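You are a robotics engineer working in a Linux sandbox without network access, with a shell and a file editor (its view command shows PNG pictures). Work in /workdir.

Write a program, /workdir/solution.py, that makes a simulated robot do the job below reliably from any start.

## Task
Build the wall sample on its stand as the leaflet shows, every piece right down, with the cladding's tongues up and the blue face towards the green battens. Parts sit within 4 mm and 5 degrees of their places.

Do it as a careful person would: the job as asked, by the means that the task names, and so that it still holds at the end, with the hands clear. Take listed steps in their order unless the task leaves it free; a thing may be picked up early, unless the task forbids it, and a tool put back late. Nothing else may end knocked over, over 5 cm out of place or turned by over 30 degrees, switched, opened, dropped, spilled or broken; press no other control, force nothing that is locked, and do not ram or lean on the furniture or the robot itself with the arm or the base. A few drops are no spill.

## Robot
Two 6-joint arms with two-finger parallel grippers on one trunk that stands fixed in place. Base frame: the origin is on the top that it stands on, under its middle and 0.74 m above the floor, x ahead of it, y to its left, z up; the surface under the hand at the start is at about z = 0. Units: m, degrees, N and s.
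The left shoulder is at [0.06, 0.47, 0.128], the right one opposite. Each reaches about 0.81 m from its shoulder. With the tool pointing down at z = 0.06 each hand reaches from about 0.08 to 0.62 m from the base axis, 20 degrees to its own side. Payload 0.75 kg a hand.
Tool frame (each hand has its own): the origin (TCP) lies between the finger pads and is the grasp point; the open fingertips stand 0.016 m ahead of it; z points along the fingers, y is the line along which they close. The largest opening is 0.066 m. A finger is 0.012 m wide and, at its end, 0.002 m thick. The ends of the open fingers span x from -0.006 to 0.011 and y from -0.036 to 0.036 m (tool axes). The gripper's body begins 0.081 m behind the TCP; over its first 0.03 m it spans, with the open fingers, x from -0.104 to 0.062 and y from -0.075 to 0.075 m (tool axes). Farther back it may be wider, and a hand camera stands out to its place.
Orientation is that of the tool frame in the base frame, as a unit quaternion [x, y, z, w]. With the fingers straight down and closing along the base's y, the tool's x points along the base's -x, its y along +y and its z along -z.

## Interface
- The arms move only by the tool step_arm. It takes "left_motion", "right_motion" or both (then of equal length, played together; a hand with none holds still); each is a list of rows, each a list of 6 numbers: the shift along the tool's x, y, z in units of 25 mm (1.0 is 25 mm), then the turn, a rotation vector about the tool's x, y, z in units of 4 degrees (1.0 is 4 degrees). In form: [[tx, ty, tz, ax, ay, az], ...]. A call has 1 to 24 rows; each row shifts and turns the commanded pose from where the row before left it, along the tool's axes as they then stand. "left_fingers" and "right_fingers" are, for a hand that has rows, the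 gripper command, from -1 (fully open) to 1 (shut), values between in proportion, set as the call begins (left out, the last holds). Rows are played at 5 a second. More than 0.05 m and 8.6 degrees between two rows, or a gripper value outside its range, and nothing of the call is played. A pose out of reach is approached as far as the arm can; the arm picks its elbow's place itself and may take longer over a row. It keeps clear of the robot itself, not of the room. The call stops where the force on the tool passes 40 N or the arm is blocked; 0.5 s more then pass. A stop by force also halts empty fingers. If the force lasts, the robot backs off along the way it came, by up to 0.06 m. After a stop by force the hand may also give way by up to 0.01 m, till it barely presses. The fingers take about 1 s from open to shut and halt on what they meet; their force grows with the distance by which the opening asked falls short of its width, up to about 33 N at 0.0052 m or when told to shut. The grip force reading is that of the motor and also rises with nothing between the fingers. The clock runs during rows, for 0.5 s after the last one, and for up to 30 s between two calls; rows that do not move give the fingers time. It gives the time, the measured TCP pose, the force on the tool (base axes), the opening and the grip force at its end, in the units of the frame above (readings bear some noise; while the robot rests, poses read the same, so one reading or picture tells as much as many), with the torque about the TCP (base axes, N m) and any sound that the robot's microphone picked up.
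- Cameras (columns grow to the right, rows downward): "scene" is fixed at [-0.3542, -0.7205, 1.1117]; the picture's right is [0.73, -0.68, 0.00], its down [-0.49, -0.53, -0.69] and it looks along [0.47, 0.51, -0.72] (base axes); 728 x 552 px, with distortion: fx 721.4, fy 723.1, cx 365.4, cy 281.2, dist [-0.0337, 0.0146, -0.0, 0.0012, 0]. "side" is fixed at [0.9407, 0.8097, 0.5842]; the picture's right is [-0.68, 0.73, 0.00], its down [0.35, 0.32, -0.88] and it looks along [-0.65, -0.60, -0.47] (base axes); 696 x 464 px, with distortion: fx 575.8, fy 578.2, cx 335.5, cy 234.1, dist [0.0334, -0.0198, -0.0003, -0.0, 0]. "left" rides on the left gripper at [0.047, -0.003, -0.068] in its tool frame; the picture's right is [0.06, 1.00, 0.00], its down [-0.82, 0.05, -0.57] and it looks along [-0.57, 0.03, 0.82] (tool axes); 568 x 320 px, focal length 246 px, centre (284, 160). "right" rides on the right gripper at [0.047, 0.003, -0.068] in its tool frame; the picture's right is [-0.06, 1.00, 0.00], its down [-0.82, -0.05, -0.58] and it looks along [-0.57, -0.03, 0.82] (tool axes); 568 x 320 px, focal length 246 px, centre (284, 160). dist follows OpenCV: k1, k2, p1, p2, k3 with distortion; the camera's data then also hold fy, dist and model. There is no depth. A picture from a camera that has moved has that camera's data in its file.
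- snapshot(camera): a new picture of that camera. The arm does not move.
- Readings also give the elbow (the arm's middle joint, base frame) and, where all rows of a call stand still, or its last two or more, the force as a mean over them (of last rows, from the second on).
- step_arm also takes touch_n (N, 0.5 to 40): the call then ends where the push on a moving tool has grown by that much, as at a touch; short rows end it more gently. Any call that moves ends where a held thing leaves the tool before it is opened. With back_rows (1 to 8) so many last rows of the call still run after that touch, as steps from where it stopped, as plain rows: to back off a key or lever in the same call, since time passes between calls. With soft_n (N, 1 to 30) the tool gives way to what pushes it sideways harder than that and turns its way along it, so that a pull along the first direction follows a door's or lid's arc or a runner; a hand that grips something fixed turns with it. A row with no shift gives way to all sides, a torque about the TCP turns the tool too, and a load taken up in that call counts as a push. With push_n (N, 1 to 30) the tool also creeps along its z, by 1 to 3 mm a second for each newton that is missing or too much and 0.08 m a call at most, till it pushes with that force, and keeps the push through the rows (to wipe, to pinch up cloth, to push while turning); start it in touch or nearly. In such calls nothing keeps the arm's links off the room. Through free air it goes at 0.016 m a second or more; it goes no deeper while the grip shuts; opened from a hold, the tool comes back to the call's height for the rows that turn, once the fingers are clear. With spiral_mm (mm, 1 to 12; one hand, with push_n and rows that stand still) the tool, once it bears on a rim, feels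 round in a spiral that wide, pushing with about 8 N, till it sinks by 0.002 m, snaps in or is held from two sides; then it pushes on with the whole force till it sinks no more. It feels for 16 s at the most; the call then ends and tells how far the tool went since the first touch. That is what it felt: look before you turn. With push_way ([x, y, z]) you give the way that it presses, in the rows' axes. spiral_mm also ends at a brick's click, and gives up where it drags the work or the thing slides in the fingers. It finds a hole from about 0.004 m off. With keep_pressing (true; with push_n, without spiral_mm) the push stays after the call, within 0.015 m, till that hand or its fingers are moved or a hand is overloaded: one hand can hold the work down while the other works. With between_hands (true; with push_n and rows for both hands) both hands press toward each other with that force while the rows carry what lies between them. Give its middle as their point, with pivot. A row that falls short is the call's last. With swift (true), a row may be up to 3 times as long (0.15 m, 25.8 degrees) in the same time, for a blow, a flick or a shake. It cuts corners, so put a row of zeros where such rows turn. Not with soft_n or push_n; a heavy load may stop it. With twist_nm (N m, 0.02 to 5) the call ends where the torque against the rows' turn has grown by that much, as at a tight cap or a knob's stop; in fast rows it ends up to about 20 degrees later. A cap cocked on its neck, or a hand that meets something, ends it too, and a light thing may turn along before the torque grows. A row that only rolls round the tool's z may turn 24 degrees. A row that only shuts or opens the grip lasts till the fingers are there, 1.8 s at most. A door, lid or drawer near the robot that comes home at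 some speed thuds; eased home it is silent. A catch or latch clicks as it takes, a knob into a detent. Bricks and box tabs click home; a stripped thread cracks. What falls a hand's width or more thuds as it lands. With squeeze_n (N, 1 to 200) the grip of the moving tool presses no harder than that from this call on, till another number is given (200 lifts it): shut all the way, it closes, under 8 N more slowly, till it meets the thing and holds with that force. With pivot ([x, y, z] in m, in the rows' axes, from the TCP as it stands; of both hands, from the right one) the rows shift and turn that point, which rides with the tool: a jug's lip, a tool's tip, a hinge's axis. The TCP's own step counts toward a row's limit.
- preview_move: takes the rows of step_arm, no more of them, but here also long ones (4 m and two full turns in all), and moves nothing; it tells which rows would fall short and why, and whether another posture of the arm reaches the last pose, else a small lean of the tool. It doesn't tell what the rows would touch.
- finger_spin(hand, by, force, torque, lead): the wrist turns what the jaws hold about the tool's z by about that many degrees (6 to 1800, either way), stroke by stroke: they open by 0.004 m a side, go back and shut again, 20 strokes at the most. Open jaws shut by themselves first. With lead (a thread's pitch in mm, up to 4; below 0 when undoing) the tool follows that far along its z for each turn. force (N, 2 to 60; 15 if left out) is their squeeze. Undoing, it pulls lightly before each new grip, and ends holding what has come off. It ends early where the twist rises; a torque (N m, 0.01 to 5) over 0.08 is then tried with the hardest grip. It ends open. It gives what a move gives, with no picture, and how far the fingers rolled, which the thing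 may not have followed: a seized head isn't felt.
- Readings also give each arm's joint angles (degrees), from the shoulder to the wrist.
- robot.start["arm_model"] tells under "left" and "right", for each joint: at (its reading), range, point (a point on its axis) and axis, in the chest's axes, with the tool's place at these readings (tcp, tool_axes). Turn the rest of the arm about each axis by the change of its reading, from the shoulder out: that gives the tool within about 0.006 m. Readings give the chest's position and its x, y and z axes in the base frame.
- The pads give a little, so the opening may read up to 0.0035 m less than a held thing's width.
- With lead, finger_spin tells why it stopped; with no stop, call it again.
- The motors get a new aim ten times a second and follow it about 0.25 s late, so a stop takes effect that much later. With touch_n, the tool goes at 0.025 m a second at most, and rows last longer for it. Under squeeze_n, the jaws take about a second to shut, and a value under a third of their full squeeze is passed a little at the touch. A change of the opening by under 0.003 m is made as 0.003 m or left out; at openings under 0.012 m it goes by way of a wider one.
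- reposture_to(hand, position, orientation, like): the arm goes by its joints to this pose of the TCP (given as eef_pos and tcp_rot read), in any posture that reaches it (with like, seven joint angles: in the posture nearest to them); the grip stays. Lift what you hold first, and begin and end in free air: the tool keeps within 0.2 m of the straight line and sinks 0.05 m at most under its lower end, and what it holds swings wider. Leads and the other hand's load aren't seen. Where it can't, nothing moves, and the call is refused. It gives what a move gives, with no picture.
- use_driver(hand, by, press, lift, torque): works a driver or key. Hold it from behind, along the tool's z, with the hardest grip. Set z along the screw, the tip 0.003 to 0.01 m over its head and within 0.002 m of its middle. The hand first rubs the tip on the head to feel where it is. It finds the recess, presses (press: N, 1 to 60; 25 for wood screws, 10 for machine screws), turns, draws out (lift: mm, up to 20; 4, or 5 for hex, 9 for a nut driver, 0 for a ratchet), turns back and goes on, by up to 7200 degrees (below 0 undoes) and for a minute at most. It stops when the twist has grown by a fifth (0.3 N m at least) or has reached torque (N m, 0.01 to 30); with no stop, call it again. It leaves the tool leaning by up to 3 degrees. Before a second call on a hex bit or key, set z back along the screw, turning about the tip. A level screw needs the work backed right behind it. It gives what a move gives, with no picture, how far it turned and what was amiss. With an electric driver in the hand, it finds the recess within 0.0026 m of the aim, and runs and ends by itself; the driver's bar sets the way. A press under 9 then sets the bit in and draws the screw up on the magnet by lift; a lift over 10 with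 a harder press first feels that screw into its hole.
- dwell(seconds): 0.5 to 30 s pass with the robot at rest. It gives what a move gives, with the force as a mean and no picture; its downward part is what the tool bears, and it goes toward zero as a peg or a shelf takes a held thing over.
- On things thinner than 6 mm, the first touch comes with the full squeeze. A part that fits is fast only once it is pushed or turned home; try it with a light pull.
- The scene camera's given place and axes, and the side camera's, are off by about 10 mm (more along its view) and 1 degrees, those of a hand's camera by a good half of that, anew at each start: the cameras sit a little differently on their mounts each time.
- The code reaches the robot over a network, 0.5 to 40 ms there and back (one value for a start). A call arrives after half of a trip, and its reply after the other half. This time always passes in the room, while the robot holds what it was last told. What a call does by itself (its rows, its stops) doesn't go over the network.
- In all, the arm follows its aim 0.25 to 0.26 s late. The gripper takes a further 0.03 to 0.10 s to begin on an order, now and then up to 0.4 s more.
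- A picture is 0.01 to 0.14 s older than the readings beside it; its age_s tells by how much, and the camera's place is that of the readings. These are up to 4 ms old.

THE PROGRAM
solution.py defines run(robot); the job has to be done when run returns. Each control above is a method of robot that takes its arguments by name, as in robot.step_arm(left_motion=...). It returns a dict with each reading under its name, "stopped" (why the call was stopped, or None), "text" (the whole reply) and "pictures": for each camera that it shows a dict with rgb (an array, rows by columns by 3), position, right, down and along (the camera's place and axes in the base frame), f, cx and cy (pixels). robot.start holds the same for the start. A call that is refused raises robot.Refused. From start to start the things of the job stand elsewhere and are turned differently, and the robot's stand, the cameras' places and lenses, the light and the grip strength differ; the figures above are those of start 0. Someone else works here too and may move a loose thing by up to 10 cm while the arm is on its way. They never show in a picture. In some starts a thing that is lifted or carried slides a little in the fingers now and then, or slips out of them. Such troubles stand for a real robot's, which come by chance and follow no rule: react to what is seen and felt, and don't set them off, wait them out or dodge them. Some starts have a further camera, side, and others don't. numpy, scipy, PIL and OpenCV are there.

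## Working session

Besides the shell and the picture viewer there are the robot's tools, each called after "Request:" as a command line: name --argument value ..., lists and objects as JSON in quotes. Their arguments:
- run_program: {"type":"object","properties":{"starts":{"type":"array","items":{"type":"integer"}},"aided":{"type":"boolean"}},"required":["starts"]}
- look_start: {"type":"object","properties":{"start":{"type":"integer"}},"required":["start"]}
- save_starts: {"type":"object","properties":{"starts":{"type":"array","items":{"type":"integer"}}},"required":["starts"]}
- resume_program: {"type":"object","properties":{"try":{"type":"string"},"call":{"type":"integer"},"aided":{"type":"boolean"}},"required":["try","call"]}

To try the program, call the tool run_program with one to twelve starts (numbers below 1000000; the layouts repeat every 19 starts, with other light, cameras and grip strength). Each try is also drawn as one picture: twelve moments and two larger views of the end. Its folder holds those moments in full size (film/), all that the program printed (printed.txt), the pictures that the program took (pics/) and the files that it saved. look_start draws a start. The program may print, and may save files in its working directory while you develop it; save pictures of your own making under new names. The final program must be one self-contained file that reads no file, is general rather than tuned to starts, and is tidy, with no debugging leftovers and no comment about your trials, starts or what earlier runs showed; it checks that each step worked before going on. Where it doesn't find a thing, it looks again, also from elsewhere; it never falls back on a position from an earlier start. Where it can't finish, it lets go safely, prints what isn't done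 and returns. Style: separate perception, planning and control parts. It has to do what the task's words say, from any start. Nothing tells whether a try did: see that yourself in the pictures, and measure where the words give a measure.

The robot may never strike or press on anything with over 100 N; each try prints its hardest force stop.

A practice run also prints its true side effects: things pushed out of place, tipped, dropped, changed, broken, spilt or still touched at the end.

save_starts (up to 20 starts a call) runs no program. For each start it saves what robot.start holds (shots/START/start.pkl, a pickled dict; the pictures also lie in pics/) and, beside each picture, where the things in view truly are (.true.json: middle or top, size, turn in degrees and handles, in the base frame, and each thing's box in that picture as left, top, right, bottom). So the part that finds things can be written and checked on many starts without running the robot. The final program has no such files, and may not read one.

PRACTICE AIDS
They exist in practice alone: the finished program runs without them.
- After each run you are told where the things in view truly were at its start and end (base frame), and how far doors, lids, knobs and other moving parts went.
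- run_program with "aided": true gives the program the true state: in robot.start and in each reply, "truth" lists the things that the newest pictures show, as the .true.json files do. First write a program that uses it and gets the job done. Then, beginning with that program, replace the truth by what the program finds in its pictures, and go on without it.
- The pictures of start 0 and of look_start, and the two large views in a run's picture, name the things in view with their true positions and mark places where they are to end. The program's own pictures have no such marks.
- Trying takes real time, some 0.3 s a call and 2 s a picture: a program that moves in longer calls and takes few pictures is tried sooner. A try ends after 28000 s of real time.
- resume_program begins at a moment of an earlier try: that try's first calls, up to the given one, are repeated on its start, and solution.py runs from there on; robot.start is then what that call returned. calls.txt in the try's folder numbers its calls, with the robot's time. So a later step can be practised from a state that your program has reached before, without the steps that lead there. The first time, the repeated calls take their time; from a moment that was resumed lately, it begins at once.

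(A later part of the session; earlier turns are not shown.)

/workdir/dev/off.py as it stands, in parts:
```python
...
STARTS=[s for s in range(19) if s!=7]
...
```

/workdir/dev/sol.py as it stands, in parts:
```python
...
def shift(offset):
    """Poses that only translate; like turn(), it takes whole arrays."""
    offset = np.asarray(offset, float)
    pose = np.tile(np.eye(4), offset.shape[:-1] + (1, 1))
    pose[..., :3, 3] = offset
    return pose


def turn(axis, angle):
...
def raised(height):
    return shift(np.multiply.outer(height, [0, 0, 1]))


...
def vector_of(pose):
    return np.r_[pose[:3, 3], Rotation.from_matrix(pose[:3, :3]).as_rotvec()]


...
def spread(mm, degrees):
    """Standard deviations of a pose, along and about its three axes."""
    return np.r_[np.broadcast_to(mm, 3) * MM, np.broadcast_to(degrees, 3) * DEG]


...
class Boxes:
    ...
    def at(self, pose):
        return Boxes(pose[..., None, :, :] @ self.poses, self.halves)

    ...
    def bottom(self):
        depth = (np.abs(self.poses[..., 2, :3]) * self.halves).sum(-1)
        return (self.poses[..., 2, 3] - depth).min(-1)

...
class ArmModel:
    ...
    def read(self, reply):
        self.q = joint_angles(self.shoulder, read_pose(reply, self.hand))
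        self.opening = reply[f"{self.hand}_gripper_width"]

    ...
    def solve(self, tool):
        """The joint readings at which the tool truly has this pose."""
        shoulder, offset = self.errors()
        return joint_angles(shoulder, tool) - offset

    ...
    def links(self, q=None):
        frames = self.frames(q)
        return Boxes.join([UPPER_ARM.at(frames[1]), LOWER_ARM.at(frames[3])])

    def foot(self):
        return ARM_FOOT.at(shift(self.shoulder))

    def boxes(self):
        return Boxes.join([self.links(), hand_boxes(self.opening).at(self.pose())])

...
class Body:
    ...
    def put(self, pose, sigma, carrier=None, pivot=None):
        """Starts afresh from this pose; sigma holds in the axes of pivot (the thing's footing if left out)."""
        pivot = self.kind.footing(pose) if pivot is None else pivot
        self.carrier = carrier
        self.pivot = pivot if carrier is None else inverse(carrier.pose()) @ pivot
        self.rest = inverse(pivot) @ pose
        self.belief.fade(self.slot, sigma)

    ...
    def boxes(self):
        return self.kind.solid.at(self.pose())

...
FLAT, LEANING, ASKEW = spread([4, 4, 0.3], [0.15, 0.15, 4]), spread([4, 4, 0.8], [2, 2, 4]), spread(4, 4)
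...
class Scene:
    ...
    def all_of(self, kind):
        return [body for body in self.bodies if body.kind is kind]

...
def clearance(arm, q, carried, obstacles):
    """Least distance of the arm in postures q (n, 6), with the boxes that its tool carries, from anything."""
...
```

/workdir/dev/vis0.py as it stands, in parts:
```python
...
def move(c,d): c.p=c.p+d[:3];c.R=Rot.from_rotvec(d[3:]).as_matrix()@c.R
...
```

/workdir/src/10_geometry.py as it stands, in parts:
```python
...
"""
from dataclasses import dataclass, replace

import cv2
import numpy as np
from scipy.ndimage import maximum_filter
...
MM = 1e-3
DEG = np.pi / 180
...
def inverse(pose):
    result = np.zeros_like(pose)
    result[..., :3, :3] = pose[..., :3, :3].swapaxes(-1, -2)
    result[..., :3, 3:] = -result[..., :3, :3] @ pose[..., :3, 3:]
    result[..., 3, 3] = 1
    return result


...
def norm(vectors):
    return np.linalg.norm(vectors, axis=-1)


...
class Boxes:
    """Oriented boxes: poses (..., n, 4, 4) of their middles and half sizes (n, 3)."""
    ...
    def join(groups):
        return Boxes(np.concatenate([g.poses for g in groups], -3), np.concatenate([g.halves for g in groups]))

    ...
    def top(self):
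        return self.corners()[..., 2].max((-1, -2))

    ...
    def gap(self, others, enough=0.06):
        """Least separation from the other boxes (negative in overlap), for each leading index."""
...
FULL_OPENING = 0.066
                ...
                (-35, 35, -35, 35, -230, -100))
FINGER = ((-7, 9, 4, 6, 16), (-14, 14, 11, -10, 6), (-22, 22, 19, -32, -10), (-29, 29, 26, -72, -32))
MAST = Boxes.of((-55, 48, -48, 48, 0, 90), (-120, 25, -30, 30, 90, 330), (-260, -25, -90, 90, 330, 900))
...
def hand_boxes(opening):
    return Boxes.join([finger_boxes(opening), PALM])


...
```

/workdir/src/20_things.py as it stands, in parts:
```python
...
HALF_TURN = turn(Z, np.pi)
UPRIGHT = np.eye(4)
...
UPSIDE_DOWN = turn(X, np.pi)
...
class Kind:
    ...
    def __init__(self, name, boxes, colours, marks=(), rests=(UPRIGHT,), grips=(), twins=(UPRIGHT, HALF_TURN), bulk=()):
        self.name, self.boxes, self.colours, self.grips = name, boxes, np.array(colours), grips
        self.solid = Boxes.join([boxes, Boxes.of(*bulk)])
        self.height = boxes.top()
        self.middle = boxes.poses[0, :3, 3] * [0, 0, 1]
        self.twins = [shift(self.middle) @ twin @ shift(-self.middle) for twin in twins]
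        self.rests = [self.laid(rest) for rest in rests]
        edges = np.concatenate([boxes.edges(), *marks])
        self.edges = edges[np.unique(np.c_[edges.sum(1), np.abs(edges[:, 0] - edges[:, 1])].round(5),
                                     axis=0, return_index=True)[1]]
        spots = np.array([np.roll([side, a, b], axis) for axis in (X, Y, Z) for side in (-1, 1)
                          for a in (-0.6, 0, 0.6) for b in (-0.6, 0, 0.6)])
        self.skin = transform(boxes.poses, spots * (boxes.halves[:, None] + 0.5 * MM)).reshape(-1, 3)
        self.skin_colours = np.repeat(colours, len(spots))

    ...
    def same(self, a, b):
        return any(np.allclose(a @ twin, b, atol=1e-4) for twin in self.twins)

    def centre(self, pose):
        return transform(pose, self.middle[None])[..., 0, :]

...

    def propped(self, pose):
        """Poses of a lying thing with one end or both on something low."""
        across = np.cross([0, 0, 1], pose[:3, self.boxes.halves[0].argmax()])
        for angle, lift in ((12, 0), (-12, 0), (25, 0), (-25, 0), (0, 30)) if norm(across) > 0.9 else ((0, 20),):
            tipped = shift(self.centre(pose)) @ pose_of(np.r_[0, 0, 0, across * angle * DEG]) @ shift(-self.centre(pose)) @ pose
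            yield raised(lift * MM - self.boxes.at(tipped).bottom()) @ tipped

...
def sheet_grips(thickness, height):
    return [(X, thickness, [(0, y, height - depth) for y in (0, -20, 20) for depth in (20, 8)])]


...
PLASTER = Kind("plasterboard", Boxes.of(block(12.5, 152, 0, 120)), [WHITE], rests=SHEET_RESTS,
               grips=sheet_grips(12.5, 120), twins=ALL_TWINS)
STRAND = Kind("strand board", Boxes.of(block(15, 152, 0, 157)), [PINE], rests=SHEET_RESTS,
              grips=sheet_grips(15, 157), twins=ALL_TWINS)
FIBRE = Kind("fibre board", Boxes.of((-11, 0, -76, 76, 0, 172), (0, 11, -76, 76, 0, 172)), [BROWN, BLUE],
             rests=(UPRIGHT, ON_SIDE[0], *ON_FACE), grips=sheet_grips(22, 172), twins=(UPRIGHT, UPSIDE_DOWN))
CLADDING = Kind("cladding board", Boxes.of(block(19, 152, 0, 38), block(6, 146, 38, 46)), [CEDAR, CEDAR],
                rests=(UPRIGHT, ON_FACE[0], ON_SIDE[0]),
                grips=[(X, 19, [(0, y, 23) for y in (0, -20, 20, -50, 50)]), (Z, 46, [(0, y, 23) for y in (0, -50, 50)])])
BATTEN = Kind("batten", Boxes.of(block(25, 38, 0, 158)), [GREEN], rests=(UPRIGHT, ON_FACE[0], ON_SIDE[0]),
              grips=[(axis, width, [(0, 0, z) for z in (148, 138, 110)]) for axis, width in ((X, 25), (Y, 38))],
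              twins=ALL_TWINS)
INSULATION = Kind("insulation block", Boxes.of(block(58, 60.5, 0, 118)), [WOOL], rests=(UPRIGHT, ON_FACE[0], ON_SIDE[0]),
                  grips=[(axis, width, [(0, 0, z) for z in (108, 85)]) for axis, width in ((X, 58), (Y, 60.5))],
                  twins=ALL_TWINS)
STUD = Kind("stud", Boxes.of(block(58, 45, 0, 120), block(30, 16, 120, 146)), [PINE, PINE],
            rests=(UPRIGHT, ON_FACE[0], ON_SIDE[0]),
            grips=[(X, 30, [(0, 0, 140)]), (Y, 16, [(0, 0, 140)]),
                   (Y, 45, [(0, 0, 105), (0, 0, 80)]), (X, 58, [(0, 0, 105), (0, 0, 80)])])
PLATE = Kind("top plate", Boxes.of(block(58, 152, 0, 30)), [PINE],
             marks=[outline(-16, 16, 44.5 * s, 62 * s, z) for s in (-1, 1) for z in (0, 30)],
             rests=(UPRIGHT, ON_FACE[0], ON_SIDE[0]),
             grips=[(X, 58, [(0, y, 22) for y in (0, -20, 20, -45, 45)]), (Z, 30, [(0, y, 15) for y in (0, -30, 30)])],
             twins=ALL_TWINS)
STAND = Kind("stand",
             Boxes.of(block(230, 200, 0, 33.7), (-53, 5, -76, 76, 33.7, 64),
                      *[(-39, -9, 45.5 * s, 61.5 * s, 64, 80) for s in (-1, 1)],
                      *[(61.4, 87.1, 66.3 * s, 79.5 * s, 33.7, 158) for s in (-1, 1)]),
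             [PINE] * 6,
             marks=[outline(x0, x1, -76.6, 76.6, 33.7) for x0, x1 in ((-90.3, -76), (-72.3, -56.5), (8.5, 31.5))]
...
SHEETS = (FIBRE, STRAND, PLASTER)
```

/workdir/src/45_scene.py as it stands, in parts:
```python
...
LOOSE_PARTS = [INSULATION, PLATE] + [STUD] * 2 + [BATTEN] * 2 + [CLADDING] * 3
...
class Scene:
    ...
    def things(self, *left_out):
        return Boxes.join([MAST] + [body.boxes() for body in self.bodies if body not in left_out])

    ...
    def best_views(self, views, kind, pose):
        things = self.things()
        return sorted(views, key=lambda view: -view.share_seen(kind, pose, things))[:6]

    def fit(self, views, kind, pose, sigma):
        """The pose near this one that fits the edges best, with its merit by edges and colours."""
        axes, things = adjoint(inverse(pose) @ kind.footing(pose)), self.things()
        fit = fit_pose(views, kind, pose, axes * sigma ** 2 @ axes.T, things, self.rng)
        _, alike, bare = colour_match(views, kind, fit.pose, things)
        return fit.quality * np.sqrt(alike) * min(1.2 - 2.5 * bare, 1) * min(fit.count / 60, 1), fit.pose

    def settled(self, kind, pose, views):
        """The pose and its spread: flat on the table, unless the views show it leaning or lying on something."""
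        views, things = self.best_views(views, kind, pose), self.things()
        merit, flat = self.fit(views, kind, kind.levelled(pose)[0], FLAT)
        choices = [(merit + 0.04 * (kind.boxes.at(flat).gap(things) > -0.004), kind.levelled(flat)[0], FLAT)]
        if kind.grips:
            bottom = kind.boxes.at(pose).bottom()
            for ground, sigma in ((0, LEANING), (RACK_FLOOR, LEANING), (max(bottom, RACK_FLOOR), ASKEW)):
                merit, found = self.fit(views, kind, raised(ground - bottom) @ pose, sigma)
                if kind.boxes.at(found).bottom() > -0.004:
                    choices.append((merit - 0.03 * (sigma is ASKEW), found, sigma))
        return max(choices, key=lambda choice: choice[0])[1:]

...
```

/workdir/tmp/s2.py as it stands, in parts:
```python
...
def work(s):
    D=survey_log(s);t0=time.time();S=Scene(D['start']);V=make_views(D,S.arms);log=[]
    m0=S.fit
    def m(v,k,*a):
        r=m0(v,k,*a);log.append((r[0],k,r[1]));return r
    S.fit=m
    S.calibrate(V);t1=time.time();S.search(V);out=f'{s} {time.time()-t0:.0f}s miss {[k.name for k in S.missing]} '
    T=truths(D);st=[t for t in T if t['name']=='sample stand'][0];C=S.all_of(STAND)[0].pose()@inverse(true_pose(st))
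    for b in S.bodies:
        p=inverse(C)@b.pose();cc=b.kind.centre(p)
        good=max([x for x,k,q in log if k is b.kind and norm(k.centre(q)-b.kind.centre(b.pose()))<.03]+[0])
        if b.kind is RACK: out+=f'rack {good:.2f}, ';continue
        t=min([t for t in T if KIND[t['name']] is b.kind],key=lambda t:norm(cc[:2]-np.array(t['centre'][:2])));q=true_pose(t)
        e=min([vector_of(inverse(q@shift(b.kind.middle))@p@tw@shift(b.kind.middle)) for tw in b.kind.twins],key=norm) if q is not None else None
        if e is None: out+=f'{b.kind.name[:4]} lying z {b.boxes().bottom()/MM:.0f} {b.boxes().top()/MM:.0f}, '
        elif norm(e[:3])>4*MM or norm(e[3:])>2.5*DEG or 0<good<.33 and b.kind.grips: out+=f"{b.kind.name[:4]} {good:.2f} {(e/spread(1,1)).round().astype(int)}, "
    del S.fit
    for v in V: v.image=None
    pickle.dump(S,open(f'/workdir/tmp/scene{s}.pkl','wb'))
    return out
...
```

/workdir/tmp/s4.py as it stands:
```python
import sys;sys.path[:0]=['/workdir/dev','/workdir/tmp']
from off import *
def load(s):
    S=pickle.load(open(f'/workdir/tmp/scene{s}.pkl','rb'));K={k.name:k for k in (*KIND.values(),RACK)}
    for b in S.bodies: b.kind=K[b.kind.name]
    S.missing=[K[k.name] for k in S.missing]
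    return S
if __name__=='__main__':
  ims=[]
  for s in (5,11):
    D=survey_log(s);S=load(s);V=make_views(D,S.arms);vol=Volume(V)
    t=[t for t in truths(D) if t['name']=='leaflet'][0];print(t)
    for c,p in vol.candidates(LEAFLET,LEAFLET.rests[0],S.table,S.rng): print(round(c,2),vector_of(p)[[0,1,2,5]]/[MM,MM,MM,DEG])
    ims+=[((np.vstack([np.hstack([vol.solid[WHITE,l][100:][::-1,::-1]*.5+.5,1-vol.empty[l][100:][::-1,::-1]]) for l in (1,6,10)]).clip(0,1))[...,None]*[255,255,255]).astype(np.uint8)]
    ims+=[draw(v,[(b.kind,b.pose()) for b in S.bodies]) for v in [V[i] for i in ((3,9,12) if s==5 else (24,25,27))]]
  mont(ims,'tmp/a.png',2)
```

View /workdir/tmp/a.png

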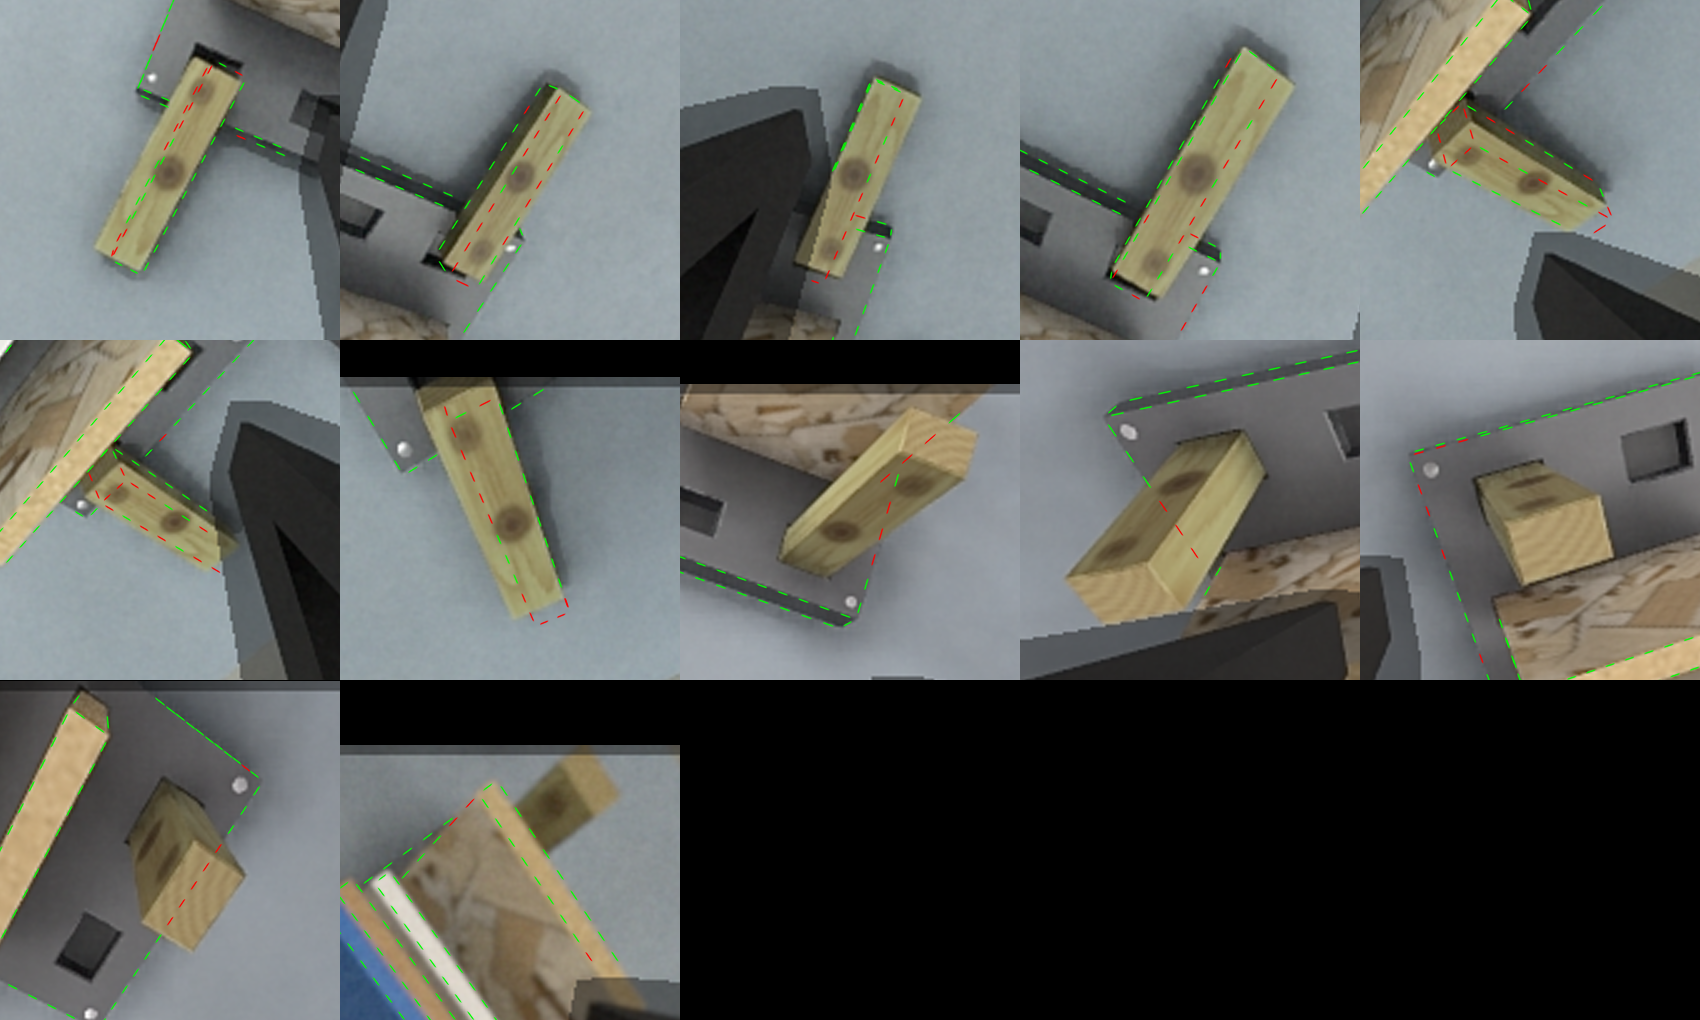

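```bash
cd /workdir && python3 - <<'E'
p='/workdir/src/20_things.py';s=open(p).read()
s=s.replace('''    def propped(self''','''    def lookalikes(self, pose):
        """Poses that could be taken for this one: rolled over, turned end for end or slid along its length."""
        length = self.boxes.halves[0].argmax()
        ups = np.array([(rest @ twin)[2, :3] for rest in self.rests for twin in self.twins])
        moves = [turn(length, np.pi / 2), turn(length, -np.pi / 2), turn(length, np.pi), turn(np.abs(pose[2, :3]).argmax(), np.pi),
                 shift(np.eye(3)[length] * 0.015), shift(np.eye(3)[length] * -0.015)]
        found = [pose]
        for other in pose @ shift(self.middle) @ moves @ shift(-self.middle):
            other = raised(self.boxes.at(pose).bottom() - self.boxes.at(other).bottom()) @ other
            if (ups @ other[2, :3]).max() > 0.7 and not any(self.same(other, earlier) for earlier in found):
                found.append(other)
        return found[1:]

    def propped(self''')
open(p,'w').write(s)
p='/workdir/src/45_scene.py';s=open(p).read()
s=s.replace('''        views, things = self.best_views(views, kind, pose), self.things()
        merit, flat''','''        views, things = self.best_views(views, kind, pose), self.things()
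        merit = self.fit(views, kind, pose, spread(1, 1))[0]
        for _ in range(3 if kind in LOOSE_PARTS else 0):
            rival = max((self.fit(views, kind, other, spread(5, 4)) for other in kind.lookalikes(pose)), key=lambda fit: fit[0])
            if rival[0] < merit + 0.02:
                break
            merit, pose = rival
        merit, flat''')
open(p,'w').write(s)
E
python3 tmp/s2.py 2>&1 | cut -c1-330
```

```text
0 27s miss [] rack 0.27, batt lying z -0 25, 
1 25s miss [] rack 0.36, batt 0.61 [ 3 -5  0  0  0  0], batt lying z -0 38, 
2 25s miss [] rack 0.32, 
3 26s miss [] rack 0.26, leaf 0.45 [-8 -2  1  0  0  1], batt lying z -0 55, 
4 29s miss [] rack 0.31, 
5 39s miss [] rack 0.21, 
6 24s miss [] rack 0.26, 
8 26s miss [] rack 0.35, batt lying z -0 25, 
9 25s miss [] rack 0.35, 
10 28s miss [] rack 0.30, 
11 25s miss [] leaf 0.45 [-4 -2  0  0  0  0], rack 0.34, 
12 32s miss [] rack 0.31, 
13 26s miss [] rack 0.36, batt 0.62 [ 2  3 -1  0  0 -1], stud lying z 0 58, 
14 27s miss [] rack 0.33, clad 0.47 [-1  1  0  0  3  0], 
15 32s miss [] rack 0.23, plas 0.48 [-3 -1  0  0  3  0], 
16 34s miss [] rack 0.32, 
17 27s miss [] rack 0.28, 
18 25s miss [] rack 0.33, 
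```

```bash
cd /workdir && python3 - <<'E'
p='/workdir/src/10_geometry.py';s=open(p).read()
s=s.replace("FINGER = ((-7, 9, 4, 6, 16), (-14, 14, 11, -10, 6), (-22, 22, 19, -32, -10), (-29, 29, 26, -72, -32))",
"FINGER = ((-7, 10, 4.5, 6, 16), (-10, 11, 7.5, -2, 6), (-14, 14, 11, -10, -2), (-18, 18, 15, -21, -10),\n          (-22, 22, 19, -32, -21), (-25, 25, 22, -50, -32), (-29, 29, 26, -72, -50))")
s=s.replace("import cv2\n","import cv2\n").replace("from dataclasses import dataclass, replace\n","from copy import copy\nfrom dataclasses import dataclass\nfrom functools import cache\n")
open(p,'w').write(s)
p='/workdir/src/20_things.py';s=open(p).read()
s=s.replace("[(0, y, height - depth) for y in (0, -20, 20) for depth in (20, 8)]","[(0, y, height - depth) for y in (0, -18, 18) for depth in (22, 14, 7)]")
s=s.replace("grips=[(X, 19, [(0, y, 23) for y in (0, -20, 20, -50, 50)]), (Z, 46, [(0, y, 23) for y in (0, -50, 50)])])",
 "grips=[(X, 19, [(0, y, z) for y in (0, -12, 12, -26, 26, -52, 52) for z in (23, 31)]),\n                       (Z, 46, [(x, y, 23) for y in (0, -40, 40) for x in (-10, 10)])])")
s=s.replace("grips=[(axis, width, [(0, 0, z) for z in (148, 138, 110)]) for axis, width in ((X, 25), (Y, 38))],",
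 "grips=[(X, 25, [(0, y, z) for z in (140, 148, 110) for y in (0, -6, 6)]),\n                     (Y, 38, [(x, 0, z) for z in (140, 148, 154, 110) for x in (0, -4, 4, -8, 8)])],")
s=s.replace("grips=[(X, 30, [(0, 0, 140)]), (Y, 16, [(0, 0, 140)]),","grips=[(Y, 16, [(0, 0, 139), (0, 0, 142)]), (X, 30, [(0, 0, 139), (0, 0, 142)]),")
s=s.replace("[(0, y, 22) for y in (0, -20, 20, -45, 45)]","[(0, y, 21) for y in (0, -20, 20, -45, 45)]")
s=s.replace("        self.height = boxes.top()\n","        self.height, self.volume = boxes.top(), 8 * boxes.halves.prod(1).sum()\n")
open(p,'w').write(s)
E
cat > src/50_plan.py <<'E'
# ======================================================================================
# Planning
# ======================================================================================

@dataclass
class Place:
    """Where a part goes, in the stand's axes and in millimetres.

    clear  the height of its underside at which it is above all its neighbours
    gates  the heights at which it enters something narrow
    aside  how far along y it keeps from its neighbour until the last gate
    """
    kind: Kind
    position: tuple
    clear: float
    gates: tuple
    aside: float = 0

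    def pose(self, height=None, aside=False):
        x, y, z = self.position
        return shift(np.array([x, y + self.aside * aside, z if height is None else height]) * MM)

    def way(self):
        heights = np.linspace(self.position[2], self.clear, 7)
        return np.array([self.pose(height, height > self.gates[-1] + 10) for height in heights])


WALL = [Place(PLASTER, (-82.4, 0, 12), 100, (33.7,)),
        Place(STRAND, (-64.5, 0, 12), 152, (132, 33.7)),
        *[Place(CLADDING, (74.2, 0, z), 180, (158,)) for z in (34, 72, 110)],
        Place(FIBRE, (20, 0, 12), 176, (64, 33.7)),
        *[Place(BATTEN, (47.5, y, 12), 200, (184, 33.7)) for y in (-44.7, 44.7)],
        Place(INSULATION, (-24, 0, 64), 200, (184, 64)),
        *[Place(STUD, (-24, 53.5 * side, 64), 200, (184, 82), 6 * side) for side in (-1, 1)],
        Place(PLATE, (-24, 0, 184), 235, (212,))]

TILTS = np.array([0, 7, -7, *range(15, 106, 15), *range(-15, -106, -15)]) * DEG
CLOSING = {X: turn(Z, np.pi / 2) @ UPSIDE_DOWN, Y: UPSIDE_DOWN, Z: turn(X, np.pi / 2)}
APPROACH = np.array([0, 0.015, 0.035, 0.06])
REGRASP_COST = 5.0


@dataclass
class Grasps:
    """Ways to hold a thing: tool poses in its axes, the widths between the pads, and how poor each hold is."""
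    tools: np.ndarray
    widths: np.ndarray
    costs: np.ndarray

    def __getitem__(self, which):
        return Grasps(self.tools[which], self.widths[which], self.costs[which])


@cache
def grasps_of(kind):
    rows = []
    for order, (axis, width, points) in enumerate(kind.grips):
        tilts = np.arange(0, 360, 15) * DEG if axis == Z else TILTS
        for rank, point in enumerate(points):
            tools = (shift(np.multiply(point, MM)) @ CLOSING[axis] @ turn(Y, tilts)[:, None] @ [UPRIGHT, HALF_TURN]).reshape(-1, 4, 4)
            free = hand_boxes((width + 4) * MM).at(tools).gap(kind.boxes) > 0.0015
            rows += [(tool, width * MM, 0.3 * order + 0.8 * rank / len(points)) for tool in tools[free]]
    return Grasps(*map(np.array, zip(*rows)))


def pick_opening(width):
    return min(width + 0.016, FULL_OPENING)


def release_opening(width):
    return min(width + 0.007, FULL_OPENING)


def backed_off(tools, distances):
    """Tool poses (..., distances, 4, 4) moved as nearly upward as the plane of the pads allows."""
    closing = tools[..., :3, 1]
    up = [0, 0, 1] - closing * closing[..., 2:]
    return shift((up / np.maximum(norm(up)[..., None], 0.1))[..., None, :] * np.c_[distances]) @ tools[..., None, :, :]


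def swivelled(tools, angle):
    return shift(tools[..., :3, 3]) @ turn(Z, angle) @ shift(-tools[..., :3, 3]) @ tools


def posture_costs(arm, ways):
    """How awkward each way (..., steps, 4, 4) of the tool is for the arm; infinite where it is out of reach."""
    q = arm.solve(ways)
    slack = arm.slack(q).min(-1)
    lean = np.arccos(np.clip(-ways[..., 0, 2, 2], -1, 1))
    cost = 2 * np.exp(-np.maximum(slack, 0) / (5 * DEG)) + (lean / (45 * DEG)) ** 2
    smooth = np.abs(np.diff(q, axis=-2)).max((-1, -2)) < 35 * DEG
    return np.where((slack > 1.5 * DEG) & smooth & (np.abs(ways[..., 0, 2, 1]) < 0.45) & (lean < 100 * DEG), cost, np.inf)


def way_costs(arm, ways, openings, obstacles, least=0.001):
    """posture_costs for ways (n, steps, 4, 4), raised for tight spots and infinite where the hand would touch."""
    costs = posture_costs(arm, ways)
    for opening in np.unique(openings[np.isfinite(costs)]):
        which = np.isfinite(costs) & (openings == opening)
        gaps = clearance(arm, arm.solve(ways[which]).reshape(-1, 6), hand_boxes(opening), obstacles)
        gaps = gaps.reshape(which.sum(), -1).min(1)
        costs[which] += np.where(gaps > least, 6 / (1 + np.exp(gaps / 0.002)) + 2 * np.exp(-gaps / 0.008), np.inf)
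    return costs


def hold_costs(kind, poses, grasps):
    """Rises with the torque that the thing's weight has about the closing axis."""
    tools = poses @ grasps.tools
    lever = np.cross(kind.centre(poses) - tools[..., :3, 3], tools[..., :3, 1])[..., 2]
    return (lever * kind.volume / 7e-6) ** 2


@dataclass
class Move:
    """One hand's part of a transfer: how it takes the body and, unless that goes to the wall, where it sets it down."""
    cost: float
    arm: ArmModel
    body: Body
    twin: np.ndarray
    grasp: np.ndarray
    width: float
    swivel: float
    spot: np.ndarray = None

    def tool(self):
        return swivelled(self.body.pose() @ self.twin @ self.grasp, self.swivel)

    def opening(self):
        return FULL_OPENING if self.swivel else pick_opening(self.width)


class Planner:
    """Finds which hand takes a part and how, by way of the table where one hold cannot do both ends."""

    def __init__(self, scene):
        self.scene = scene

    def next_move(self, place, bodies):
        """The first move of the best plan that brings one of these bodies to the place, or None."""
        grasps = grasps_of(place.kind)
        ends = {arm: self.place_costs(arm, place, grasps, bodies) for arm in self.scene.arms.values()}
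        for swivels, least in (((0,), 0.001), ((0,), -0.005), ((15, -15, 27, -27, 38, -38), 0.001)):
            picks = [(pick, index) for body in bodies for arm in ends
                     for pick, index in self.picks(arm, body, grasps, np.multiply(swivels, DEG), least)]
            moves = [replace(pick, cost=pick.cost + ends[pick.arm][index]) for pick, index in picks]
            best = min(moves, key=lambda move: move.cost, default=None)
            if picks and best.cost > 2 * REGRASP_COST:
                moves += [move for body in bodies for move in self.regrasps([p for p, _ in picks if p.body is body], ends)]
                best = min(moves, key=lambda move: move.cost)
            if picks and np.isfinite(best.cost):
                return best
        return None

    def place_costs(self, arm, place, grasps, bodies=()):
        way = self.scene.all_of(STAND)[0].pose() @ place.way()
        tools = way @ grasps.tools[:, None]
        ways = np.concatenate([tools, backed_off(tools[:, 0], APPROACH[1:])], 1)
        obstacles, openings = self.scene.things(*bodies), np.array([release_opening(w) for w in grasps.widths])
        costs = way_costs(arm, ways[:, :len(way)], openings, obstacles)
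        costs[~np.isfinite(posture_costs(arm, ways[:, [0, -3, -2, -1]]))] = np.inf
        return costs + grasps.costs + hold_costs(place.kind, way[0], grasps)

    def picks(self, arm, body, grasps, swivels, least):
        """(move, index of its grasp) for each way in which the arm can take the body from where it lies."""
        obstacles = self.scene.things(body)
        for twin in body.kind.twins:
            pose = body.pose() @ twin
            for swivel in swivels:
                ways = backed_off(swivelled(pose @ grasps.tools, swivel), APPROACH)
                openings = np.array([FULL_OPENING if swivel else pick_opening(w) for w in grasps.widths])
                costs = way_costs(arm, ways, openings, Boxes.join([obstacles, body.boxes()]) if swivel else obstacles, least)
                costs += hold_costs(body.kind, pose, grasps) + abs(swivel) / (12 * DEG)
                for index in np.flatnonzero(np.isfinite(costs)):
                    held = body.kind.boxes.at(ways[index, 0] @ inverse(grasps.tools[index]))
                    if not swivel or held.gap(obstacles) > 0.005:
                        yield Move(costs[index], arm, body, twin, grasps.tools[index], grasps.widths[index], swivel), index

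    def spots(self, body, count):
        """Random poses in which the body could rest in a free part of the table, and how crowded each one is."""
        kind, rng = body.kind, self.scene.rng
        rests = [rest @ twin for rest in kind.rests for twin in kind.twins if kind not in SHEETS or rest is kind.rests[0]]
        places = np.c_[rng.uniform(0.1, 0.56, count), rng.uniform(-0.55, 0.55, count), np.zeros(count)]
        poses = shift(places) @ turn(Z, rng.uniform(0, 2 * np.pi, count)) @ np.array(rests)[rng.integers(len(rests), size=count)]
        room = kind.boxes.at(poses).gap(Boxes.join([self.scene.things(body), *[a.foot() for a in self.scene.arms.values()]]))
        inland = np.array([cv2.pointPolygonTest(self.scene.table, place[:2], True) for place in places])
        free = (room > 0.018) & (inland > 0.09)
        return poses[free], 4 * np.exp(-room[free] / 0.025)

    def regrasps(self, picks, ends):
        """Moves to the table from where one more move reaches the wall; failing that, ones that stand the body up."""
        if not picks:
            return
        body, obstacles = picks[0].body, self.scene.things(picks[0].body)
        kind, grasps = body.kind, grasps_of(body.kind)
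        spots, crowding = self.spots(body, 2500)
        picks = sorted(picks, key=lambda pick: pick.cost)
        picks = picks[:20] + picks[20::1 + len(picks) // 40]
        finals = [(arm, twin, index) for arm, costs in ends.items() for index in np.argsort(costs)[:16]
                  if np.isfinite(costs[index]) for twin in kind.twins]

        def costs_at(arm, poses, grasp, width, checked):
            ways = backed_off(poses @ grasp, APPROACH if checked else APPROACH[[0, -1]])
            reach = way_costs(arm, ways, np.full(len(ways), pick_opening(width)), obstacles, 0.003) if checked else posture_costs(arm, ways)
            return reach + hold_costs(kind, poses, Grasps(grasp, width, 0))

        for checked in (False, True):
            down = np.array([pick.cost + costs_at(pick.arm, spots, pick.grasp, pick.width, checked) for pick in picks])
            onward = np.min([ends[arm][i] + costs_at(arm, spots @ twin, grasps.tools[i], grasps.widths[i], checked)
                             for arm, twin, i in finals] + [np.full(len(spots), np.inf)], 0)
            stepping_stone = 40 + 10 * (np.abs(spots[:, 2, 2]) < 0.5) + 40 * norm(spots[:, :2, 3] - [0.35, 0])
            total = down.min(0) + np.minimum(onward, stepping_stone) + crowding + REGRASP_COST * (2 if kind in SHEETS else 1)
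            best = np.argsort(total)[:60]
            spots, crowding = spots[best], crowding[best]
        if len(best):
            yield replace(picks[down[:, best[0]].argmin()], cost=total[best[0]], spot=spots[0])


E
sed -i 's/from dataclasses import dataclass$/from dataclasses import dataclass, replace/' src/10_geometry.py
cat > tmp/p1.py <<'E'
from s4 import *
def work(s):
    S=load(s);P=Planner(S);st=S.all_of(STAND)[0];done=[];out=f'{s}: ';t0=time.time()
    for pl in WALL:
        bodies=[b for b in S.all_of(pl.kind) if b not in done];txt=pl.kind.name[:2]
        for n in range(4):
            m=P.next_move(pl,bodies)
            if m is None: txt+=' NONE!!!';b=bodies[0];break
            b=m.body;bodies=[b];lean=np.arccos(-m.tool()[2,2])/DEG
            txt+=f" {m.arm.hand[0].upper()}{m.width/MM:.0f}@{lean:.0f}{f'~{m.swivel/DEG:.0f}' if m.swivel else ''}={m.cost:.0f}"
            if m.spot is None: break
            b.put(m.spot,FLAT)
        b.put(st.pose()@pl.pose(),FLAT,st);done.append(b);out+=txt+', '
    return out+f'{time.time()-t0:.0f}s'
if __name__=='__main__':
    from multiprocessing import Pool
    for o in Pool(2).imap(work,list(map(int,sys.argv[1:])) or STARTS,1): print(o,flush=True)
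E
python3 tmp/p1.py 0 11 14 13
```

```text
0: pl L12@1=8, st L15@8=1, cl R19@15=50 R19@7=49 R19@0=49 L19@7=49, cl L19@0=49 L19@0=49 R19@0=49 L19@0=50, cl R19@30=12 L19@45=5, fi L22@15=1, ba L38@7=47 L25@15=47 R25@15=47 R38@7=47, ba L38@45=51 L25@7=47 L25@15=47 L25@7=47, in R58@30=9 L60@0=2, st L30@30=3, st R30@30=3, to R58@45=7, 34s
11: pl L12@7=2, st L15@30=15 R15@0=2, cl R19@15=2, cl R19@7=2, cl NONE!!!, fi L22@30=14 R22@0=1, ba L38@15=47 R38@7=47 R38@15=47 L38@15=47, ba L25@30=11 R38@15=4, in R60@0=2, st R30@60=6, st R16@30=2, to R58@0=4, 17s
14: pl L12@1=17 L12@60=6, st L15@45=4, cl R19@30=11 L19@15=2, cl R19@15=2, cl R19@45~27=10, fi L22@7=1, ba L38@0=48 L38@7=48 L38@7=48 L38@7=49, ba L25@30=51 L25@7=49 L25@7=48 L25@7=49, in R58@45=11 L60@7=2, st L30@30=3, st R45@7=8 L30@30=2, to R58@30=14 L58@30=3, 29s
13: pl L12@7=1, st L15@0=60 L15@60=22 R15@30=5, cl R19@15=6, cl R19@0=2, cl R19@30~15=5, fi L22@7=60 L22@60=21 R22@15=1, ba L38@15=13 R38@30=5, ba L25@15=13 R38@30=5, in R60@15=2, st L16@45=3, st R45@30=11 R16@30=2, to R58@0=3, 19s
```

```bash
cd /workdir && cat > tmp/p2.py <<'E'
from s4 import *
def work(s):
    S=load(s);P=Planner(S);st=S.all_of(STAND)[0];done=[];v=vector_of(st.pose());out=f'{s:2} ({v[0]:.2f},{v[1]:5.2f},{v[5]/DEG:4.0f}) '
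    for pl in WALL:
        bodies=[b for b in S.all_of(pl.kind) if b not in done];g=grasps_of(pl.kind);txt=pl.kind.name[:2]+' '
        for a in S.arms.values():
            c=P.place_costs(a,pl,g,bodies);i=c.argmin()
            if np.isfinite(c[i]): txt+=f'{c[i]:2.0f}'
            else:
                w=st.pose()@pl.way()@g.tools[:,None]
                txt+=' c' if np.isfinite(posture_costs(a,w)).any() else ' h' if np.isfinite(posture_costs(a,w[:,:2])).any() else ' -'
        b=bodies[0];b.put(st.pose()@pl.pose(),FLAT,st);done.append(b);out+=txt+'|'
    return out
for s in STARTS: print(work(s))
E
python3 tmp/p2.py
```

```text
 0 (0.20, 0.10, 175) pl  0 1|st  1 2|cl  c -|cl  c -|cl  4 -|fi  1 -|ba  c -|ba  c h|in  1 c|st  1 4|st  2 3|to  2 4|
 1 (0.21,-0.04,  87) pl  - 0|st  - 1|cl  c c|cl  c c|cl  1 2|fi  h h|ba  4 c|ba  c c|in  c 1|st  2 1|st  - c|to  - 2|
 2 (0.27, 0.13, 168) pl  0 1|st  1 3|cl  2 -|cl  1 -|cl  1 -|fi  0 5|ba  5 -|ba  c -|in  1 c|st  1 c|st  1 3|to  2 3|
 3 (0.24, 0.02, -94) pl  0 -|st  1 -|cl  h 2|cl  h 1|cl  h 1|fi  h h|ba  c 5|ba  c 4|in  1 c|st  2 4|st  1 2|to  2 -|
 4 (0.23,-0.08,-105) pl  0 0|st  h 5|cl  - 2|cl  - 1|cl  - 1|fi  - 1|ba  c 5|ba  c 4|in  2 1|st  2 3|st  3 2|to  - 2|
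 5 (0.23, 0.13, -71) pl  0 -|st  1 -|cl  2 h|cl  1 h|cl  1 h|fi  1 -|ba  c c|ba  c c|in  1 c|st  1 4|st  1 c|to  2 -|
 6 (0.19, 0.15,  92) pl  0 -|st  1 -|cl  c -|cl  1 -|cl  1 -|fi  0 -|ba  4 c|ba  4 -|in  1 c|st  1 3|st  2 -|to  2 -|
 8 (0.32, 0.02,  83) pl  2 0|st  h 2|cl  2 -|cl  1 -|cl  1 -|fi  1 h|ba  5 c|ba  4 c|in  c 1|st  2 2|st  1 2|to  3 4|
 9 (0.26, 0.02, -81) pl  0 -|st  1 -|cl  h 2|cl  h 1|cl  h 1|fi  h h|ba  c 4|ba  c 4|in  1 c|st  3 2|st  2 2|to  2 -|
10 (0.28, 0.05, -83) pl  0 -|st  1 -|cl  c 2|cl  2 1|cl  2 1|fi  h h|ba  c 4|ba  c c|in  1 c|st  2 3|st  1 3|to  2 -|
11 (0.19,-0.09,-101) pl  1 1|st  h 2|cl  - 2|cl  - 1|cl  - 1|fi  - 1|ba  c c|ba  c 4|in  2 2|st  4 2|st  2 1|to  - 2|
12 (0.25, 0.16, -94) pl  0 -|st  1 -|cl  2 h|cl  1 -|cl  1 -|fi  0 -|ba  5 c|ba  c c|in  1 c|st  1 -|st  1 c|to  2 -|
13 (0.31,-0.08, -89) pl  0 0|st  h 2|cl  - 1|cl  - 1|cl  - 1|fi  - 0|ba  c 4|ba  c 4|in  4 2|st  2 1|st  3 1|to  - 2|
14 (0.20, 0.08,  -3) pl  4 -|st  3 -|cl  2 c|cl  1 2|cl  1 1|fi  1 2|ba  c c|ba  c c|in  2 -|st  3 4|st  2 -|to  3 8|
15 (0.29, 0.14,  90) pl  0 h|st  1 -|cl  2 -|cl  1 -|cl  1 -|fi  0 -|ba  4 c|ba  4 c|in  1 4|st  1 3|st  1 3|to  2 -|
16 (0.20,-0.02, -76) pl  1 h|st  1 h|cl  h 2|cl  - 1|cl  - 1|fi  h 4|ba  h 4|ba  c 4|in  5 2|st  3 3|st  2 2|to  3 3|
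17 (0.33, 0.15,-158) pl  0 -|st  1 -|cl  2 c|cl  1 c|cl  1 2|fi  0 8|ba  5 c|ba  c c|in  1 c|st  1 -|st  2 c|to  2 5|
18 (0.21,-0.06,  -7) pl  5 -|st  4 -|cl  c 2|cl  1 1|cl  1 1|fi  1 1|ba  c c|ba  c c|in  c 2|st  3 2|st  2 3|to  3 3|
```

```bash
cd /workdir && cat > tmp/p3.py <<'E'
from s4 import *
obs=Boxes.join([STAND.boxes,PLASTER.boxes.at(WALL[0].pose()),STRAND.boxes.at(WALL[1].pose())])
for z0 in (34,72):
  for fl in (UPRIGHT,HALF_TURN):
    print('z',z0,'rows y offset, cols tilt');T=np.arange(0,46,5)
    print('    ',T)
    for y in range(-50,51,10):
        G=shift([0,y*MM,.033])@CLOSING[X]@turn(Y,T*DEG)@fl
        W=np.array([WALL[2].pose(h) for h in np.arange(z0,160,6)])[:,None]@G
        print(f'{y:4}',(hand_boxes(.026).at(W).gap(obs).min(0)/MM).round().astype(int))
print(G[3,:3,2])
for s in (0,1,6):
    S=load(s);st=S.all_of(STAND)[0].pose()
    for a in S.arms.values():
        print(s,a.hand,S.belief.mean[a.offset][0]/DEG)
        for t in (-30,-15,0,15,30): print('  ',t,[ (a.solve(st@WALL[2].pose(h)@shift([0,0,.033])@CLOSING[X]@turn(Y,t*DEG))/DEG).round().astype(int) for h in (34,180)])
E
python3 tmp/p3.py
```

```text
z 34 rows y offset, cols tilt
     [ 0  5 10 15 20 25 30 35 40 45]
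 -50 [ -9 -17 -23 -24 -24 -22 -15 -14 -20 -16]
 -40 [ -3  -7 -15 -23 -27 -27 -25 -19 -13 -21]
 -30 [ -3  -7 -10 -13 -21 -29 -32 -29 -22 -16]
 -20 [ -3  -8 -12 -13 -11 -19 -25 -32 -32 -26]
 -10 [ -3  -9 -14 -18 -16 -12 -15 -22 -27 -32]
   0 [ -3 -10 -15 -20 -25 -20 -19 -20 -21 -22]
  10 [ -6 -10 -17 -23 -28 -30 -24 -25 -27 -28]
  20 [-16 -11 -19 -26 -32 -37 -34 -29 -27 -35]
  30 [-22 -18 -21 -28 -35 -40 -40 -39 -34 -31]
  40 [-15 -19 -21 -31 -38 -40 -40 -40 -40 -40]
  50 [ -9 -12 -18 -21 -32 -40 -40 -40 -40 -40]
z 34 rows y offset, cols tilt
     [ 0  5 10 15 20 25 30 35 40 45]
 -50 [ -9 -17 -23 -24 -24 -22 -15  -9  -2   0]
 -40 [-15  -9 -15 -23 -27 -27 -25 -19 -12  -6]
 -30 [-22 -19 -13 -13 -21 -29 -32 -29 -22 -16]
 -20 [-16 -23 -23 -17 -12 -19 -25 -32 -32 -26]
 -10 [ -6 -13 -21 -24 -22 -18 -15 -22 -27 -32]
   0 [ -3  -3 -11 -17 -23 -24 -23 -20 -21 -22]
  10 [ -3   2  -1  -7 -13 -19 -23 -25 -27 -28]
  20 [ -3   1   6   3  -3  -9 -13 -17 -27 -35]
  30 [ -3   1   5   9   7   1  -3  -8 -20 -31]
  40 [ -3   0   3   7  11  11   7   0 -12 -24]
  50 [ -9  -2   0   0   3   3   2   1  -4 -17]
z 72 rows y offset, cols tilt
     [ 0  5 10 15 20 25 30 35 40 45]
 -50 [0 0 0 0 0 0 0 0 0 0]
 -40 [0 0 0 0 0 0 0 0 0 0]
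 -30 [7 3 0 0 0 0 0 0 0 0]
 -20 [17 13  7  2  0  0 -3 -6 -7 -8]
 -10 [ 16  22  17  12   6   0  -3  -8 -13 -15]
   0 [ 16  22  22  16  11   6   2  -1  -8 -16]
  10 [ 16  21  20  14   8   2  -3  -7 -10 -10]
  20 [ 16  20  19  11   4  -2  -8 -12 -17 -20]
  30 [  7  12  16   8   1  -6 -13 -18 -23 -27]
  40 [  0   2   6   6  -3 -11 -18 -24 -29 -34]
  50 [  0   0   0   0  -6 -15 -23 -30 -36 -40]
z 72 rows y offset, cols tilt
     [ 0  5 10 15 20 25 30 35 40 45]
 -50 [0 0 0 0 0 0 0 0 0 0]
 -40 [0 0 0 0 0 0 0 0 0 0]
 -30 [7 3 0 0 0 0 0 0 0 0]
 -20 [16 11  6  2 -1 -4 -3 -6 -7 -8]
 -10 [ 16  10   5   0  -5  -8 -12  -9 -13 -15]
   0 [ 16  10   4  -2  -8 -13 -17 -19 -16 -16]
  10 [ 16  10   4  -2  -8 -15 -22 -24 -24 -23]
  20 [ 17  19  14   8   1  -6 -13 -17 -20 -23]
  30 [  7  12  16  17  10   3  -3  -7 -10 -13]
  40 [ 0  2  6 10 13 12  7  3  0 -3]
  50 [0 0 0 0 3 3 2 1 1 0]
[ 0.    0.26 -0.97]
0 left 0.4184689959224974
   -30 [array([ -84,   29,   86,    6,   93, -170]), array([ -84,   22,   67,    7,  118, -167])]
   -15 [array([ -83,   19,   98,    4,   76, -169]), array([ -83,   12,   78,    4,  102, -167])]
   0 [array([ -81,   10,  110,    0,   59, -166]), array([ -81,    2,   90,    0,   85, -166])]
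   15 [array([ -78,    2,  121,   -6,   40, -159]), array([ -78,   -7,  102,   -4,   68, -162])]
   30 [array([ -75,   -3,  132,  -25,   22, -140]), array([ -75,  -15,  114,  -12,   51, -155])]
0 right 0.17092804222977542
   -30 [array([83, 30, 84,  0, 36,  0]), array([84, 24, 65,  0, 61,  1])]
   -15 [array([84, 38, 65,  0, 61,  1]), array([84, 40, 34,  0, 91,  1])]
   0 [array([84, 54, 35, -1, 91,  1]), array([ 84,  52,  12,  -1, 115,   1])]
   15 [array([ 84,  67,  12,  -1, 116,   1]), array([ 84,  55,  12,  -1, 128,   1])]
   30 [array([ 84,  69,  12,  -1, 128,   1]), array([ 84,  58,  12,  -1, 140,   1])]
1 left 1.019688593610468
   -30 [array([-84,  23,  95,  37,  60, -94]), array([-84,  16,  77,  32,  81, -81])]
   -15 [array([-78,  23,  90,  19,  62, -79]), array([-78,  18,  70,  17,  87, -72])]
   0 [array([-72,  26,  85,   3,  69, -66]), array([-72,  22,  63,   3,  94, -66])]
   15 [array([-66,  31,  78, -11,  78, -56]), array([-66,  27,  55, -11, 103, -63])]
   30 [array([-62,  37,  71, -22,  88, -51]), array([-62,  34,  49, -25, 112, -63])]
1 right 0.08932025521301733
   -30 [array([ 84,  36,  74, -31,  72,  97]), array([ 84,  32,  52, -30,  94,  84])]
   -15 [array([ 79,  35,  70, -15,  72,  86]), array([ 79,  35,  43, -15,  99,  78])]
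   0 [array([73, 37, 66,  0, 77, 76]), array([ 73,  39,  34,   0, 107,  76])]
   15 [array([68, 41, 60, 15, 83, 68]), array([ 68,  48,  19,  16, 117,  77])]
   30 [array([63, 46, 54, 28, 92, 64]), array([ 63,  54,  12,  34, 122,  82])]
6 left -1.1264319463445398
   -30 [array([ -82,   -8,  138,   33,   52, -110]), array([-82, -21, 119,  26,  78, -90])]
   -15 [array([-71, -10, 135,  14,  50, -86]), array([-71, -20, 114,  10,  79, -76])]
   0 [array([-60,  -7, 131,  -5,  54, -64]), array([-60, -16, 110,  -5,  84, -64])]
   15 [array([-52,  -2, 126, -18,  63, -49]), array([-52, -11, 107, -17,  91, -55])]
   30 [array([-45,   6, 121, -27,  73, -38]), array([-45,  -5, 104, -27,  99, -49])]
6 right -0.9241305021611405
   -30 [array([ 88,  70,  11, -34,  96,  81]), array([ 88,  58,  11, -35, 106,  75])]
   -15 [array([ 84,  68,  11, -19,  99,  79]), array([ 84,  57,  11, -20, 109,  76])]
   0 [array([ 80,  68,  11,  -4, 102,  77]), array([ 80,  57,  11,  -4, 112,  77])]
   15 [array([ 76,  68,  11,  11, 105,  76]), array([ 76,  58,  11,  12, 115,  79])]
   30 [array([ 73,  70,  11,  25, 108,  76]), array([ 73,  60,  11,  27, 117,  82])]
```

```bash
cd /workdir && cat > tmp/p3.py <<'E'
from s4 import *
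for s in (1,6):
    S=load(s);st=S.all_of(STAND)[0].pose();a=S.arms['left']
    for b,pl in ((S.all_of(PLASTER)[0],WALL[0]),(S.all_of(STRAND)[0],WALL[1])): b.put(st@pl.pose(),FLAT)
    for t,y in ((15,.026),(-15,-.026),(22,.036),(-22,-.036)):
      for fl in (UPRIGHT,HALF_TURN):
        W=st@WALL[2].way()@shift([0,y,.031])@CLOSING[X]@turn(Y,t*DEG)@fl;q=a.solve(W)
        print(s,t,(q[0]/DEG).round(),posture_costs(a,W[None]),(clearance(a,q,hand_boxes(.026),S.things())/MM).round(),[(b.kind.name,round(float(hand_boxes(.026).at(W).gap(b.boxes()).min()/MM))) for b in S.bodies if hand_boxes(.026).at(W).gap(b.boxes()).min()<.004 or a.links(q).gap(b.boxes()).min()<.004])
E
python3 tmp/p3.py
```

```text
1 15 [-69.  28.  82. -11.  75. -59.] [0.79] [-29.  -6.  -2.  22.  26.  26.  46.] [('stand', -29), ('fibre board', -6)]
1 15 [-69.  28.  82. -11.  75. 121.] [0.79] [-6. -6. -2. 22. 26. 29. 46.] [('fibre board', -6)]
1 -15 [-75.  25.  88.  18.  62. -75.] [inf] [-6. -6.  0. 24. 26. 29. 42.] [('fibre board', -6)]
1 -15 [-75.  25.  88.  18.  62. 105.] [inf] [-29.  -6.   0.  24.  26.  26.  42.] [('stand', -29), ('fibre board', -6)]
1 22 [-68.  30.  81. -17.  79. -56.] [0.75] [-40. -19.  -6.  15.  15.  22.  44.] [('stand', -40), ('fibre board', -6)]
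1 22 [-68.  30.  81. -17.  79. 124.] [0.75] [-6. -6. -6. 17. 18. 22. 44.] [('fibre board', -6)]
1 -22 [-77.  25.  90.  27.  60. -81.] [inf] [-6. -6. -5. 17. 18. 22. 43.] [('fibre board', -6)]
1 -22 [-77.  25.  90.  27.  60.  99.] [inf] [-40. -19.  -5.  15.  15.  22.  43.] [('stand', -40), ('fibre board', -6)]
6 15 [-56.  -4. 129. -19.  61. -52.] [0.16] [-29.  -6.   1.  22.  26.  26.  46.] [('stand', -29), ('fibre board', 0)]
6 15 [-56.  -4. 129. -19.  61. 128.] [0.16] [ 0.  0.  1. 22. 26. 29. 46.] [('fibre board', 0)]
6 -15 [-66.  -8. 133.  14.  48. -80.] [0.44] [ 0.  0.  7. 24. 26. 29. 46.] [('fibre board', 0)]
6 -15 [-66.  -8. 133.  14.  48. 100.] [0.44] [-29.  -6.   7.  24.  26.  26.  46.] [('stand', -29), ('fibre board', 0)]
6 22 [-54.  -2. 128. -25.  65. -47.] [0.27] [-40. -19.   1.  15.  15.  22.  44.] [('stand', -40), ('fibre board', 0)]
6 22 [-54.  -2. 128. -25.  65. 133.] [0.27] [ 0.  0.  1. 17. 18. 22. 44.] [('fibre board', 0)]
6 -22 [-68.  -8. 135.  23.  47. -90.] [0.81] [ 0.  0.  5. 17. 18. 22. 44.] [('fibre board', 0)]
6 -22 [-68.  -8. 135.  23.  47.  90.] [0.81] [-40. -19.   4.  15.  15.  22.  44.] [('stand', -40), ('fibre board', 0)]
```

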